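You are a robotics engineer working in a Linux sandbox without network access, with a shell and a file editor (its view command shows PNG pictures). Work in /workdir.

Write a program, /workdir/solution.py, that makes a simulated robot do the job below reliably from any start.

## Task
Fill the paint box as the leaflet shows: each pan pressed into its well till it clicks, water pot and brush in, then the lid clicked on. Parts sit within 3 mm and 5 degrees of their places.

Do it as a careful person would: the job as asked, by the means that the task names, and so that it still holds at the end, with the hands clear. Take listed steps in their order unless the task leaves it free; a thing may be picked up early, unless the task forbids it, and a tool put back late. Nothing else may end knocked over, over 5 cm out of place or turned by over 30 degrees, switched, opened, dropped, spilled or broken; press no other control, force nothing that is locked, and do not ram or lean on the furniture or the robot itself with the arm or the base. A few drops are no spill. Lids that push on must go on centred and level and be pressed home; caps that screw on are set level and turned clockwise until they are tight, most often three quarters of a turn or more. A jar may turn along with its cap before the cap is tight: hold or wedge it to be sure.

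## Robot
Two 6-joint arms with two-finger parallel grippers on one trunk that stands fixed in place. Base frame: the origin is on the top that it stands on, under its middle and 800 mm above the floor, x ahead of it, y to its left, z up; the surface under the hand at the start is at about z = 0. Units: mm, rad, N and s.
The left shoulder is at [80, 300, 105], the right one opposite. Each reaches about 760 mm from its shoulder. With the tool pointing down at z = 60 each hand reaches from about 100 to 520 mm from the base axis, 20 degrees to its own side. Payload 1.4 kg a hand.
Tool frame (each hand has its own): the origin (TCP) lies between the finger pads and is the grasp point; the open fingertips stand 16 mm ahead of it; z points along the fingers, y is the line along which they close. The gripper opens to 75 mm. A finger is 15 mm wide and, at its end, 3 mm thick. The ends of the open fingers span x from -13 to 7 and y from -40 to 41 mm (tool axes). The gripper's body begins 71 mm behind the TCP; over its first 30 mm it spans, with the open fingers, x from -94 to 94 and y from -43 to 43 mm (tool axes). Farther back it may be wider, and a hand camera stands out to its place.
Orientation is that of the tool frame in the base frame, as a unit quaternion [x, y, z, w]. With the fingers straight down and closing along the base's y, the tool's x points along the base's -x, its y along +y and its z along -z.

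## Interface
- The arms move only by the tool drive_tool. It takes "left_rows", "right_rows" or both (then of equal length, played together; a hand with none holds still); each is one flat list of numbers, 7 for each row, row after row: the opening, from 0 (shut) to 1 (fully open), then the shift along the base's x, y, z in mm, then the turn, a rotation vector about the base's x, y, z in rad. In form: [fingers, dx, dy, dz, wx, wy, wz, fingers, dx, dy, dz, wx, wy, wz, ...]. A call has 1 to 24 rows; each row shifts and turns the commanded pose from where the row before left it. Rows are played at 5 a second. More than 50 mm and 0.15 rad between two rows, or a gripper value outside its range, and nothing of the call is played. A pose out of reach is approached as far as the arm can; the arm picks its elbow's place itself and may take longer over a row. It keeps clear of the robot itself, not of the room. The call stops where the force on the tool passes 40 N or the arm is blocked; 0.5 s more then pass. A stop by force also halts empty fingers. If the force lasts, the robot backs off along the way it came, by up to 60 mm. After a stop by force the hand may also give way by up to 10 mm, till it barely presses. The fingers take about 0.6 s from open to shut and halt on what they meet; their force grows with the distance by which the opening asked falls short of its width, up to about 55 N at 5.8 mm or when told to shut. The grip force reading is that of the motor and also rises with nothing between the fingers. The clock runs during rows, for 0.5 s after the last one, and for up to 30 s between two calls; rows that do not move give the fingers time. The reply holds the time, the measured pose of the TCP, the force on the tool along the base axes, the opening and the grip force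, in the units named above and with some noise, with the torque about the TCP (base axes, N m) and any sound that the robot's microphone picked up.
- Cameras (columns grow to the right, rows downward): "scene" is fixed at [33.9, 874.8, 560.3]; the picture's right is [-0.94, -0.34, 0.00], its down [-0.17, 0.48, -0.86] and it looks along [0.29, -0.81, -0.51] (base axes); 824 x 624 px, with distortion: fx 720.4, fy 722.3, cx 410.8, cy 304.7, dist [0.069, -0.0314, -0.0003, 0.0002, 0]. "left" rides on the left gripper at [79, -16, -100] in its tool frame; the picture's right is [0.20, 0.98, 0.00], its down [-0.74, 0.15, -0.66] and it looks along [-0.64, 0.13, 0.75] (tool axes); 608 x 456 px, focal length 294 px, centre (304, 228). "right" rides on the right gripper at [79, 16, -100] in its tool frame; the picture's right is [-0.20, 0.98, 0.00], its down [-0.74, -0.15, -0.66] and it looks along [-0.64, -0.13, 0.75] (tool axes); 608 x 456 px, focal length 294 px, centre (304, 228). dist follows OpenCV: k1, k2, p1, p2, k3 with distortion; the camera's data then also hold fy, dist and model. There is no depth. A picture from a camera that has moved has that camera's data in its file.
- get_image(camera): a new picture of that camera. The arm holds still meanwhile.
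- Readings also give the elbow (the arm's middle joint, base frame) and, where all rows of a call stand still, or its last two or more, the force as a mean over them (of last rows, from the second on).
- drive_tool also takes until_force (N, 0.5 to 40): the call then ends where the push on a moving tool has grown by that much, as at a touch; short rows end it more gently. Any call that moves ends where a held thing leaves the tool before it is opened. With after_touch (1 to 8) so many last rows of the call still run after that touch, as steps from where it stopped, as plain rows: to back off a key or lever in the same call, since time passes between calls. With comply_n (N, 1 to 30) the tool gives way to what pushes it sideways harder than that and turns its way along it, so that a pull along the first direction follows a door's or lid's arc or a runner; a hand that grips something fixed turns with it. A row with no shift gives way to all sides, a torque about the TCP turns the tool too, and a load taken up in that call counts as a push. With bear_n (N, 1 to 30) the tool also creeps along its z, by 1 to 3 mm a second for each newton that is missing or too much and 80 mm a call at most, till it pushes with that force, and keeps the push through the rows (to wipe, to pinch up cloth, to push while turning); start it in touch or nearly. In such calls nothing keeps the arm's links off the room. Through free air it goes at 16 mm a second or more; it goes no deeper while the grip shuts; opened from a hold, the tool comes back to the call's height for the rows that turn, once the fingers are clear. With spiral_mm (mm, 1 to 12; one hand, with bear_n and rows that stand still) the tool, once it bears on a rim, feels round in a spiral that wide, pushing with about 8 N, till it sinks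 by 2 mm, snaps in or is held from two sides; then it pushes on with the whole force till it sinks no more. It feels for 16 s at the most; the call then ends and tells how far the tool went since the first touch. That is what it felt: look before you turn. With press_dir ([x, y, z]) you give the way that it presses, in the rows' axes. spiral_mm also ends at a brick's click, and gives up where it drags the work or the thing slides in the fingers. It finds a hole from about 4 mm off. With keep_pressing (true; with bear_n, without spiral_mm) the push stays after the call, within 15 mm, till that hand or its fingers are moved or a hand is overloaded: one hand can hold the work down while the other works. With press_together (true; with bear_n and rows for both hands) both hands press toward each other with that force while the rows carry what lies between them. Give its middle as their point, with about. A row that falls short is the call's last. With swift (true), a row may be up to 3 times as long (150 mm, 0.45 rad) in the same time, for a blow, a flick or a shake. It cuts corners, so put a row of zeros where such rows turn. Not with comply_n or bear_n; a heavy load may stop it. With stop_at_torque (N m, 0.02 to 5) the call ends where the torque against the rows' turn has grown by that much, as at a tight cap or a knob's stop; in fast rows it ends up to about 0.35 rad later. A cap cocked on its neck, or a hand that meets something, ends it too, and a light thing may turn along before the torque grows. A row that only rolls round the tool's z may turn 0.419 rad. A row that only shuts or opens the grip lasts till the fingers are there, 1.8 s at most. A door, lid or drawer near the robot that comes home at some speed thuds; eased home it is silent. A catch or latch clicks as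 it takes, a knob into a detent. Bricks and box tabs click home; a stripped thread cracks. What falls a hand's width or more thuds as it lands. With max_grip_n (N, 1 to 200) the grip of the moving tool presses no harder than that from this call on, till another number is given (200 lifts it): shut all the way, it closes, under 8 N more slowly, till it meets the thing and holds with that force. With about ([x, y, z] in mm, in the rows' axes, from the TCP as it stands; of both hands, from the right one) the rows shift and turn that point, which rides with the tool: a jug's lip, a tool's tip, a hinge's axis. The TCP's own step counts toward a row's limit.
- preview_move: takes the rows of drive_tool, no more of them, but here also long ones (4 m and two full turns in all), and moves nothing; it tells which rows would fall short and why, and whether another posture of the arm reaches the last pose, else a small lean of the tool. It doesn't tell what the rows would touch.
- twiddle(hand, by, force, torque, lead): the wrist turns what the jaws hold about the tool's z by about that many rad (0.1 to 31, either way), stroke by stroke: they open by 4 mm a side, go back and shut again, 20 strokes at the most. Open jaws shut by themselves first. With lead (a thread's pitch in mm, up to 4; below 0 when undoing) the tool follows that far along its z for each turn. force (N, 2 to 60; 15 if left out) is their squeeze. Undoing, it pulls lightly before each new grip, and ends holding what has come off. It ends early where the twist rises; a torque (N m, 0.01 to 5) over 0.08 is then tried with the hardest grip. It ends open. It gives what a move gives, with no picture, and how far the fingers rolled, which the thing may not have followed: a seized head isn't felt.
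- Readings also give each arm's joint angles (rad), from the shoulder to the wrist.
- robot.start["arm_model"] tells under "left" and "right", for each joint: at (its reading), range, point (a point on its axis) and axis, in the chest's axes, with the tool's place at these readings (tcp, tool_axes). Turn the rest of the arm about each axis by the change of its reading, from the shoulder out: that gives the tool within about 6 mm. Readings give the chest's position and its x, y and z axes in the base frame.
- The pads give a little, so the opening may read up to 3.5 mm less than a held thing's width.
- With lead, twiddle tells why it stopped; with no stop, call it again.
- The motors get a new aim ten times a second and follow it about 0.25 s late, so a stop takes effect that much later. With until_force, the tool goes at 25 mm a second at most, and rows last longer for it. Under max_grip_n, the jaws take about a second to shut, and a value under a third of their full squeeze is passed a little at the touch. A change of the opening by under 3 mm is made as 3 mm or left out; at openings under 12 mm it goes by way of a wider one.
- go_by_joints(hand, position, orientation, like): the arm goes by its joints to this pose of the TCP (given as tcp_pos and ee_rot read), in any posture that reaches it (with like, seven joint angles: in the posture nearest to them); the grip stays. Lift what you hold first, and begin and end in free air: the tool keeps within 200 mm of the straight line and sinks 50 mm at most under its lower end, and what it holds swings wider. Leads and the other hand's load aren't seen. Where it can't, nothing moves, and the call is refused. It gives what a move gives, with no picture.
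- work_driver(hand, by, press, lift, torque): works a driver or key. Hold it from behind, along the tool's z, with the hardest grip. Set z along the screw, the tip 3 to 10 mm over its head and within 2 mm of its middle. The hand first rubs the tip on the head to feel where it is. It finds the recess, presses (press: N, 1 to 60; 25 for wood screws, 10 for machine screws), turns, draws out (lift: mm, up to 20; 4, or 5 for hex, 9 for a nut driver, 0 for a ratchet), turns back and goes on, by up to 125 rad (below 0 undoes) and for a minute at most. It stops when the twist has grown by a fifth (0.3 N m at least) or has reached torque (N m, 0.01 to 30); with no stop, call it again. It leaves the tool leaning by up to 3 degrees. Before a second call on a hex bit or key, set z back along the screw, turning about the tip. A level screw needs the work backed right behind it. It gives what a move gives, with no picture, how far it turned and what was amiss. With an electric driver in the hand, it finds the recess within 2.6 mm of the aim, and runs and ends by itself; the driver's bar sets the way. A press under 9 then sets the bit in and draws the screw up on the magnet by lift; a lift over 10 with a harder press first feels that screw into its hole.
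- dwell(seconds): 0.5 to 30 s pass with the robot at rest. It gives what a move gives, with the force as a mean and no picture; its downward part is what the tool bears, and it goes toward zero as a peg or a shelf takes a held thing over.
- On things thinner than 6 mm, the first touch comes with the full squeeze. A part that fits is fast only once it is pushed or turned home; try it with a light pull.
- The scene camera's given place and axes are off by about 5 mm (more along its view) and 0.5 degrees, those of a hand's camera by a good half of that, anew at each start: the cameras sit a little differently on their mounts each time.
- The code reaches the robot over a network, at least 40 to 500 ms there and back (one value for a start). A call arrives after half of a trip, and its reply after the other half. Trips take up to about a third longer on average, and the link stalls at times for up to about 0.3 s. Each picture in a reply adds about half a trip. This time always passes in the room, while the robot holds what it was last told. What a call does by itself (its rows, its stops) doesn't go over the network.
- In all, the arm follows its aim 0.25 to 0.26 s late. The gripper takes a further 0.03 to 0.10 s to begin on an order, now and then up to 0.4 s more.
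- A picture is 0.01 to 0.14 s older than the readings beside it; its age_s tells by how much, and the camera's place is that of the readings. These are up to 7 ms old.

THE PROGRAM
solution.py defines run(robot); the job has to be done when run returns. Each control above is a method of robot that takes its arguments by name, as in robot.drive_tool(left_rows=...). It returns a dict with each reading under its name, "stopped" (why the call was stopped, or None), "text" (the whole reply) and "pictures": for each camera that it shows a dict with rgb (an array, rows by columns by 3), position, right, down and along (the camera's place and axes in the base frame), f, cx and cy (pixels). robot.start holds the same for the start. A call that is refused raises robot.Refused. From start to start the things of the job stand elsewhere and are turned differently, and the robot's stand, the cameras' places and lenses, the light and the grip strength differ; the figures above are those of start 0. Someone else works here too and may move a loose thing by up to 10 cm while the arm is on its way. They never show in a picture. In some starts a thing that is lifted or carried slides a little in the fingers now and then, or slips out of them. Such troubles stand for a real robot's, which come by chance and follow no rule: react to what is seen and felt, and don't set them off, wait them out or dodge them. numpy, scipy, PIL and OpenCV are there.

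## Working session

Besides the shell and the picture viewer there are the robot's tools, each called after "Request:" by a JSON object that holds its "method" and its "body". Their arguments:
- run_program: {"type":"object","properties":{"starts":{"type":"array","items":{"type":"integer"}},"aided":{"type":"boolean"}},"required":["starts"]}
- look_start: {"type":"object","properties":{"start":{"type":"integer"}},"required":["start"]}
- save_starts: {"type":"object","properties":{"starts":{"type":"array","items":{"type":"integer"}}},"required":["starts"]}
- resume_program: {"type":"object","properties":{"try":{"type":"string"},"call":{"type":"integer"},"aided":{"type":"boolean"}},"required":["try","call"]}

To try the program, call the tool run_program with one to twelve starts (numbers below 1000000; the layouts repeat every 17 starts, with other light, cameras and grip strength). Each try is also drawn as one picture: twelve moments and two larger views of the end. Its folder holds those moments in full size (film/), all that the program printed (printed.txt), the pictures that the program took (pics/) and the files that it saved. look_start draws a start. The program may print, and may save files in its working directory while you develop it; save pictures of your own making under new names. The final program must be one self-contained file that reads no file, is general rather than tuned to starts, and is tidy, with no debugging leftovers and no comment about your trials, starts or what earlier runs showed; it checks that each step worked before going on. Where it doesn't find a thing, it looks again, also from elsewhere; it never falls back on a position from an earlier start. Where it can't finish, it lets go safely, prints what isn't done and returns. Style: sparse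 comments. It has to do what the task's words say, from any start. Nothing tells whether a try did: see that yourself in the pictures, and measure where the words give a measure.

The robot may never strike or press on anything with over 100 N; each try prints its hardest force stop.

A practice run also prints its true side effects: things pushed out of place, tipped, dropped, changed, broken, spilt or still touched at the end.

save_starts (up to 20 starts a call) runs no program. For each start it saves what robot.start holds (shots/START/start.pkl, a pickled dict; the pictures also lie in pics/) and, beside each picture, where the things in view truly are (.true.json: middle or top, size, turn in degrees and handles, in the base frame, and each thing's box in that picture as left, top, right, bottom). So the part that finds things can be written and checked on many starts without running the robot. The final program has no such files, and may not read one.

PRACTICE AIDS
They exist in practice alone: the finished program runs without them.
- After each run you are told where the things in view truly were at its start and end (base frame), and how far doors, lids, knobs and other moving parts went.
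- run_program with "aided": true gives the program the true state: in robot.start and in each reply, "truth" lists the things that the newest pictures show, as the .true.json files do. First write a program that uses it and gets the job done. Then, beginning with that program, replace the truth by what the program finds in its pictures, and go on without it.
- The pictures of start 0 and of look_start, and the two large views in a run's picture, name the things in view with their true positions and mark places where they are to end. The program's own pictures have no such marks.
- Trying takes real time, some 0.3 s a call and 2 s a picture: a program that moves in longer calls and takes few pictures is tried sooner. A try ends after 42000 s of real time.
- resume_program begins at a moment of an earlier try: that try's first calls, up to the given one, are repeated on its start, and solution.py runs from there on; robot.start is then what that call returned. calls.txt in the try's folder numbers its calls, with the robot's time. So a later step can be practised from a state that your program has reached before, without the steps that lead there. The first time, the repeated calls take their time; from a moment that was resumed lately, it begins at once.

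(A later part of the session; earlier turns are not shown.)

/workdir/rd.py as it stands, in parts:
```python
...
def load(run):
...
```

```bash
cd /workdir && cat devhooks.py drophook.py; cat tr2.sh; cat st.py; cat grab.py; cat t54.py; ls; df -h /workdir | tail -1; nproc
```

```text
import time as _time,traceback as _tb
np.set_printoptions(precision=1,suppress=True,linewidth=200)
_out=open('trace.txt','w');_R=[None];_t0=_time.process_time();_true={}
def _p(*a):
    print(f'[{_R[0]._n} {_R[0].time:.0f}s]',*a,file=_out,flush=True)
def _T(T):return 'None' if T is None else f'{T[:3,3]} h{heading(T):.0f} l{lean(T):.0f}'
def _d(A,B):return offset(A,B)*[1,1,1,57.3,57.3,57.3]
def _tr(thing):
    k={'water pot':'little','brush':'short','lid':'paint box lid'}.get(thing.name,thing.name.split()[0]);t=[t for n,t in _R[0].truth.items() if n.startswith(k)]
    return f"true {t[0]['centre']} h{t[0]['yaw']} l{t[0]['tilt']}" if t else ''
def _hook(cls,name,after=None,before=None):
    f=getattr(cls,name)
    def g(self,*a,**k):
        b=before(self,*a,**k) if before else None
        try:r=f(self,*a,**k)
        except Trouble as e:
            _p('  !!',name,e);raise
        if after:after(self,r,b,*a,**k)
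        return r
    setattr(cls,name,g)
_hook(Bench,'explore',lambda s,r,b:[_p('box',_T(s.box),'board',_T(s.board),[(a.bias*1000,a.mount[:3,3]-a.read_mount[:3,3],a.white*100) for a in s.arms])]+[_p(' ',t.name,_T(s.where(t)),[round(x.mark,2) for x in t.leads],_tr(t)) for t in s.things])
_hook(Bench,'find',lambda s,r,b,t:_p('FOUND',t.name,_T(r),round(t.leads[0].mark,2),_tr(t)))
_hook(Bench,'notice',lambda s,r,b,v,w=None:w and _p('  notice',[(_T(x.T),round(x.mark,2),round(x.edges)) for x in w.leads if x.eye is v.eye]))
_hook(Bench,'survey',lambda s,r,b,a,j=0:_p('survey',a.side))
_hook(Bench,'sight_box',lambda s,r,b,*a,**k:_p('   box',None if r is None else _d(b,r),_fb[0]),lambda s,*a,**k:s.box)
_fb=[0];_fit_box=fit_box
def fit_box(*a,**k):
    r=_fit_box(*a,**k);_fb[0]=(r[1],round(float(r[2]),2));return r
_hook(Planner,'plan',lambda s,r,b,T:_p('plan',r[0].side,'g',r[1],'w',round(s.thing.width(r[1])),'pitch',round(180-lean(s.thing.grasps[r[1]])),'picklean',round(180-lean(T@s.thing.grasps[r[1]])),'seat' if r[2] is not None else 'put '+_T(r[3]),f'{_time.process_time()-b:.1f}s'),lambda *a:_time.process_time())
_hook(Job,'pick',lambda s,r,b,a,t,T,g:_p(' picked gap',a.gap,'hold-nominal',_d(inv(t.grasps[g]),a.hold)))
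_hook(Job,'view_load',lambda s,r,b,a:_p('  hold',_d(b,a.hold),round(a.load.fit(a.view(r.picture,r.q,r.gap),a.tool@a.hold,Prior(a.tool@a.hold,.1,.1),shaded=True).mark,2),_T(a.tool@a.hold),_tr(a.load)),lambda s,a:a.hold)
_hook(Arm,'press',lambda s,r,b,*a:_p('  press',s.touched.clicked,round(s.force),_tr(s.load) if s.load else ''))
_hook(Job,'let_go',lambda s,r,b,a,*x:_p(' let go',_tr(b)),lambda s,a,*x:[_p('  at',_d(s.bench.box@a.load.seat,a.load.like(a.tool@a.hold,s.bench.box@a.load.seat)),_tr(a.load)),a.load][1])
_hook(Job,'misfit',lambda s,r,b,t,v:_p('  misfit',r if r is None else r*[1,1,1,57.3,57.3,57.3],_tr(t)))
_hook(Job,'finish',lambda s,r,b,a,t:_p('FINISH',t.name,t.seated,'clicked',t.clicked,f'cpu {_time.process_time()-_t0:.0f}'))
_hook(Job,'enter',lambda s,r,b,a,seat,t:_p('  entered',r,t,_d(s.bench.box@a.load.seat,a.load.like(a.tool@a.hold,s.bench.box@a.load.seat)),_tr(a.load)))
_hook(Bench,'find_box',lambda s,r,b,a:_p('  refound box',_T(r)))
for _n in('review','insert','put_down','push_home','recover','set_aside'):_hook(Job,_n,None,lambda s,*a,_n=_n:_p(' >',_n))
CUT=200
class _Cut(BaseException):pass
class _Log:
    def __init__(s,r,dump=True):
        import pickle;s._pk=pickle
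        s._r=r;s.start=r.start;s.Refused=r.Refused;s._n=0;s.time=0;s.truth={t['name']:t for t in r.start.get('truth') or []}
        s._f=open('log.pkl','wb') if dump else None;s._dump('start',{},r.start)
    def _dump(s,*e):
        if s._f:s._pk.dump(e,s._f);s._f.flush()
    def __getattr__(s,name):
        fn=getattr(s._r,name)
        def call(**k):
            if name=='get_image':
                s._pics=s.__dict__.get('_pics',0)+1
                if s._pics>CUT:raise _Cut
            r=fn(**k);s._n+=1;s._dump(name,k,r);s.time=r.get('time',s.time)
            s.truth.update({t['name']:t for t in r.get('truth') or []})
            h=[l for l in r['text'].split('\n') if 'heard' in l]
            if h or r.get('stopped'):_p('   *',h,r.get('stopped'),[r.get(x+'_force') for x in('left','right')])
            return r
        return call
_run=run
def run(robot,dump=True):
    _R[0]=_Log(robot,dump)
    try:_run(_R[0])
    except _Cut:_p('CUT OFF');print('cut off')
    except Exception:_p(_tb.format_exc());raise
    _p('end cpu',round(_time.process_time()-_t0),'pics',_R[0].__dict__.get('_pics'))

_plan={};_travel=Bench.travel
def _drop(b,arm,goal):
    if not _plan:
        rng=np.random.default_rng(int(np.asarray(_R[0].start['pictures']['left']['rgb']).sum()))
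        names=[t.name for t in b.things]
        for n in list(rng.choice(names[:8],2,replace=False))+[names[8+rng.integers(3)]]:_plan[str(n)]=rng.uniform(.15,1.1)
        _p('DROPS',_plan)
    f=_plan.get(arm.load.name) if arm.load else None
    if not f:return _travel(b,arm,goal)
    _plan[arm.load.name]=None
    follow=arm.follow
    arm.follow=lambda path,still:follow(path[:max(2,int(len(path)*f))],1)
    try:_travel(b,arm,goal)
    finally:del arm.follow
    _p('!! DROP',arm.load.name,_T(arm.tool@arm.hold))
    arm.fingers(arm.width+10);arm.fingers(0)
    raise Trouble('test drop')
Bench.travel=_drop
CUT=260
#!/bin/bash
# tr2.sh RUN_START : only the unusual
for r in "$@"; do echo "== $r"; grep -e "!!" -e "entered False" -e "> recover" -e "> set_aside" -e "pop" -e "thud" -e "FINISH.*False clicked" -e "refound" -e "survey" -e "misfit None" -e "end cpu" -e CUT -e Error /workdir/runs/$r/trace.txt | tail -n +3 | cut -c1-150; done
import glob,sys,pickle,json,time
from tools_montage import montage
for _f in sorted(glob.glob('/workdir/src/*.py')): exec(compile(open(_f).read(),_f,'exec'))
np.set_printoptions(precision=1,suppress=True,linewidth=200)
class Fake:
    def __init__(s,st):s.start=st
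def states(run):return pickle.load(open(glob.glob('/workdir/runs/'+run+'*')[0]+'/states.pkl','rb'))
def restore(st,s):
    j=Job(Fake(st));b=j.bench;a=b.arms[s['side']=='right']
    for x,bias in zip(b.arms,s['biases']):x.bias=bias.copy()
    a.q,a.gap,a.mount,a.white,a.hold=s['q'],s['gap'],s['mount'],s['white'],s['hold'];a.width=a.gap;a.grasped=a.hold
    b.named={t.name:t for t in b.things};a.load=b.named.get(s['load']);b.busy=a
    if s['box'] is not None:b.calibration=Calibration(b.arms,s['box']);b.calibration.P=s['P'].copy()
    for t in b.things:
        t.seated=t.name in s['seated'];T=s['where'].get(t.name)
        if T is not None and not t.seated:t.leads=[Sighting(T,.6,0,T[:3,3])]
    a.look=lambda:a.view(s['picture'],s['q'],s['gap'])
    return j,b,a,a.look()
def true(s,name):
    k={'water pot':'little','brush':'short','lid':'paint box lid'}.get(name,name.split()[0]);return [t for n,t in s['truth'].items() if n.startswith(k)][0]
def bgr(v):return np.ascontiguousarray(np.asarray(v.picture['rgb'])[...,::-1])
def dots(im,uv,c,s=1,o=0,r=1.):
    for x in (uv-o+.5)*s-.5:
        if abs(x).max()<5000:cv2.circle(im,tuple(int(k*16) for k in x),int(16*r),c,-1,cv2.LINE_AA,4)
def zoom(v,p,r,s,th=None,T=None,mask=True):
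    u=np.round(v.project(p)).astype(int).clip(-200,800)-r;cut=lambda im:cv2.copyMakeBorder(im,500,500,500,500,cv2.BORDER_CONSTANT)[u[1]+500:u[1]+500+2*r,u[0]+500:u[0]+500+2*r]
    im=cv2.resize(cut(bgr(v)),None,fx=s,fy=s,interpolation=cv2.INTER_CUBIC)
    if mask:cv2.drawContours(im,cv2.findContours(cv2.resize(cut(v.hidden),None,fx=s,fy=s,interpolation=cv2.INTER_NEAREST),cv2.RETR_LIST,cv2.CHAIN_APPROX_NONE)[0],-1,(255,0,255),1)
    if T is not None:
        P,f,n,w,c=th.find_edges(v,T,2);x=v.project(apply(T,P));ok=(c>.5)&(abs(((x-f)*n).sum(1))<1)
        dots(im,x[(w>0)&ok],(0,255,0),s,u);dots(im,x[(w>0)&~ok],(0,0,255),s,u);dots(im,x[w==0],(160,160,160),s,u,.7)
    return im
def fT(T):return 'None' if T is None else f'{T[:3,3]} h{heading(T):.0f} l{lean(T):.1f}'
def dT(A,B):return offset(A,B)*[1,1,1,57.3,57.3,57.3]
"""grab.py RUN [lastcall]: replays a run with its own solution.py; saves the state at every picture to RUN/states.pkl"""
import sys,glob,pickle,os,copy,numpy as np
run=glob.glob('/workdir/runs/'+sys.argv[1]+'*')[0];last=int(sys.argv[2]) if len(sys.argv)>2 else 10**9
class Stop(BaseException):pass
class Replay:
    class Refused(Exception):pass
    def __init__(s):s.f=open(run+'/log.pkl','rb');s.start=pickle.load(s.f)[2];s.n=0
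    def __getattr__(s,name):
        def call(**k):
            try:n,kk,r=pickle.load(s.f)
            except EOFError:raise Stop
            s.n+=1
            if n!=name:print('diverged at',s.n);raise Stop
            if s.n>last:raise Stop
            return r
        return call
os.chdir('/workdir/tmp');ns={};exec(compile(open(run+'/solution.py').read(),'sol','exec'),ns)
R=Replay();S={};B=[]
init=ns['Bench'].__init__
def i2(s,r):init(s,r);B.append(s)
ns['Bench'].__init__=i2
look=ns['Arm'].look
def l2(a):
    v=look(a);b=B[0];f=sys._getframe(1);who=[]
    while f:who.append(f.f_code.co_name);f=f.f_back
    S[R.n]=dict(side=a.side,picture=v.picture,q=v.q,gap=v.gap,bias=a.bias.copy(),mount=a.mount,white=a.white,load=a.load and a.load.name,hold=a.hold,
      box=b.box if b.calibration else None,P=b.calibration.P.copy() if b.calibration else None,biases=[x.bias.copy() for x in b.arms],seated=[t.name for t in b.things if t.seated],
      where={t.name:b.where(t) for t in b.things} if b.calibration else {},truth=dict(ns['_R'][0].truth),who=[w for w in who if w in('view_load','find','pick','finish','survey','calibrate','insert','put_down')])
    return v
ns['Arm'].look=l2
try:ns['run'](R,False)
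except Stop:pass
st=dict(R.start);pickle.dump((st,S),open(run+'/states.pkl','wb'));print(len(S),'states')
from st import *
st,S=states('025_start105');ims=[]
for n in (241,244,279):
    j,b,a,v=restore(st,S[n]);th=b.named['blue pan'];T=S[n]['where']['blue pan']
    s=th.fit(v,T,Prior(T,(4,4,1.5),2.8),shaded=True)
    print(n,fT(T),fT(s.T),s.mark,s.edges,th.painted(v,s.T),len(th.cover(v,s.T)[2]))
    ims.append(zoom(v,T[:3,3],70,4,th,s.T))
cv2.imwrite('tmp/m.png',np.hstack(ims))
__pycache__
boxfit0.py
calls.py
data.py
dev.py
devhooks.py
devlog.py
drophook.py
ed.py
exp1.py
exp2.py
exp3.py
exp4.py
exp5.py
exp6.py
exp7.py
exp8.py
exp9.py
geo.py
grab.py
kin.py
kin_only.py
layouts.py
mk.sh
moves.py
pics
pics.py
rd.py
runs
shots
solution.py
src
st.py
start0
t1.py
t10.py
t11.py
t12.py
t13.py
t14.py
t15.py
t16.py
t17.py
t18.py
t19.py
t2.py
t20.py
t21.py
t22.py
t23.py
t24.py
t25.py
t26.py
t27.py
t28.py
t29.py
t3.py
t30.py
t31.py
t32.py
t33.py
t34.py
t35.py
t36.py
t37.py
t38.py
t39.py
t4.py
t40.py
t41.py
t42.py
t43.py
t44.py
t45.py
t46.py
t47.py
t48.py
t49.py
t5.py
t50.py
t51.py
t52.py
t53.py
t54.py
t55.py
t6.py
t7.py
t8.py
t9.py
tmp
tools_montage.py
tr.sh
tr2.sh
/dev/vda        252G   13G   69G  16% /
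2
```

```bash
cd /workdir && cp -r src tmp/src_run25 && python - <<'E'
import pickle,numpy as np
np.set_printoptions(precision=1,suppress=True,linewidth=200)
h=pickle.load(open('tmp/hist.pkl','rb'))
print(type(h),len(h))
it=h.items() if isinstance(h,dict) else enumerate(h)
for i,x in it:
    if 690<=i<=712: print(i,str(x)[:330])
E
grep -n -E "^\[(69[0-9]|70[0-9]|71[0-2]) " runs/025_start111*/trace.txt | cut -c1-220; cat t49.py t50.py
```

```text
<class 'list'> 563
315:[690 1608s]   entered True [0] [ -1.3   4.2  15.3 -11.    0.1  -0.3] true [187.0, -46.0, 40.0] h-94.0 l79
316:[690 1608s]   at [ -1.3   4.2  15.3 -11.    0.1  -0.3] true [187.0, -46.0, 40.0] h-94.0 l79
317:[693 1612s]  let go true [188.0, -48.0, 28.0] h-2.0 l90
318:[695 1616s]    box [ 0.5  0.6 -0.   0.1 -0.1 -0.3] (168, 0.89)
319:[695 1616s]   misfit [0.1 0.7 0.  0.  0.  0.3] true [188.0, -48.0, 28.0] h-2.0 l90
320:[697 1620s]    box [ 0.2  2.2  1.2  0.3 -0.1  0.3] (135, 0.75)
321:[697 1620s]   misfit [ 0.5  0.9  0.   0.  -0.   0.1] true [188.0, -48.0, 28.0] h-2.0 l90
322:[697 1620s] FINISH brush True clicked False cpu 281
323:[697 1620s]  > review
324:[699 1624s]    box [-0.1 -1.4  0.1 -0.   0.  -0.1] (203, 0.91)
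325:[702 1634s]   notice [('[585.8  80.1  19.5] h3 l87', 0.24, 19), ('[589.6 -48.7  16.8] h-156 l71', 0.24, 15)]
326:[704 1638s]   notice [('[580.8 -31.4  19.9] h-38 l71', 0.27, 20), ('[568.9  95.5  25.9] h153 l91', 0.24, 18)]
327:[706 1643s]   notice [('[576.4 161.7  24.5] h-19 l171', 0.32, 18), ('[607.8   8.1  18.8] h-45 l75', 0.32, 13)]
328:[708 1648s]   notice [('[575.   90.1  23.7] h171 l92', 0.24, 18)]
329:[710 1652s]   notice [('[615.5 110.6  19.8] h-92 l171', 0.31, 16)]
import pickle,sys,numpy as np
np.set_printoptions(precision=1,suppress=True,linewidth=200)
def log(run):
    f=open(f'runs/{run}/log.pkl','rb')
    while True:
        try: yield pickle.load(f)
        except EOFError: return
run=sys.argv[1];want=set(map(int,sys.argv[2:]))
for i,(name,k,r) in enumerate(log(run)):
    if i in want or (not want and 'out of reach' in r.get('text','')):
        print('---',i,name,{a:(np.reshape(b,(-1,7)).shape if a.endswith('rows') else b) for a,b in k.items()})
        t=[l for l in r['text'].split('\n') if not l.startswith(('right_','chest','truth'))]
        print('\n'.join(l[:400] for l in t))
import sys,glob,pickle,os,copy,numpy as np
run=glob.glob('/workdir/runs/'+sys.argv[1]+'*')[0];first=int(sys.argv[2]);last=int(sys.argv[3])
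class Stop(BaseException):pass
class Replay:
    class Refused(Exception):pass
    def __init__(s):s.f=open(run+'/log.pkl','rb');s.start=pickle.load(s.f)[2];s.n=0
    def __getattr__(s,name):
        def call(**k):
            try:n,kk,r=pickle.load(s.f)
            except EOFError:raise Stop
            s.n+=1
            if n!=name:print('diverged at',s.n);raise Stop
            if s.n>last:raise Stop
            return r
        return call
os.chdir('/workdir/tmp');ns={};exec(compile(open(run+'/solution.py').read(),'sol','exec'),ns)
R=Replay()
tv=ns['Bench'].travel
def t2(b,arm,goal):
    if R.n>=first:
        q,room=arm.solve(goal)
        print('call',R.n,'goal',goal[:3,3],'q',q*100,'now',arm.q*100,'room',room,'elbow',arm.elbow_room(q),arm.elbow_room(arm.q))
        for h in (0,75,90,105,120,140):
            r=arm.route(q,h);print('  ',h,len(r),'clear',round(b.clearance(arm,arm.fk(r+arm.bias)).min()),'elbow',arm.elbow_room(r).round())
    tv(b,arm,goal)
ns['Bench'].travel=t2
fo=ns['Arm'].follow
def f2(a,path,*x,**k):
    if R.n>=first:print(' follow',R.n,a.elbow_room(np.array(path)).round(), 'cmd now',a.elbow_room(a.command).round())
    fo(a,path,*x,**k)
ns['Arm'].follow=f2
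try:ns['run'](R,False)
except Stop:pass
```

```bash
cd /workdir && python - <<'E'
import pickle,numpy as np
np.set_printoptions(precision=1,suppress=True,linewidth=200)
h=pickle.load(open('tmp/hist.pkl','rb'))
print(str(h[0])[:400])
for x in h:
    try:
        if 695<=x[0]<=712: print(str(x)[:400])
    except Exception as e: print(e);break
E
ls runs/025_start111*/ | head -20; grep -E "^(69[89]|70[0-9]|710)" runs/025_start111*/calls.txt | cut -c1-200
```

```text
(0, [397.6, -294.6, 126.0], [1.6, 0.2, 0.7], [397.6, 294.5, 121.7])
(696, [203.4, -63.6, 107.4], [0.9, 0.9, 0.7], [289.8, 408.8, 157.3])
(698, [246.9, -62.6, 123.4], [-5.2, -5.6, -2.6], [289.8, 408.8, 157.3])
(700, [259.4, -420.4, 152.4], [3.5, -2.6, 2.6], [289.8, 408.8, 157.4])
(701, [259.5, -419.9, 152.2], [3.2, -2.2, 1.5], [539.7, 125.9, 151.5])
(703, [259.5, -419.8, 151.8], [3.7, -2.9, 2.7], [547.0, 124.5, 152.3])
(705, [259.3, -419.7, 151.7], [2.7, -2.2, 2.2], [516.0, 133.3, 123.9])
(707, [259.2, -419.6, 151.6], [2.1, -2.3, 1.4], [542.5, 125.0, 150.9])
(709, [259.1, -419.5, 151.5], [2.6, -2.3, 1.2], [527.4, 26.9, 142.1])
(711, [259.0, -419.4, 151.4], [2.9, -1.6, 1.7], [377.2, 265.3, 141.3])
calls.txt
film
film.png
log.pkl
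pics
printed.txt
solution.py
trace.txt
698 1624.5 s drive_tool
699 1624.5 s get_image
700 1629.2 s drive_tool
701 1634.0 s drive_tool
702 1634.1 s get_image
703 1637.7 s drive_tool
704 1637.8 s get_image
705 1643.2 s drive_tool
706 1643.2 s get_image
707 1648.0 s drive_tool
708 1648.0 s get_image
709 1652.3 s drive_tool
710 1652.4 s get_image
```

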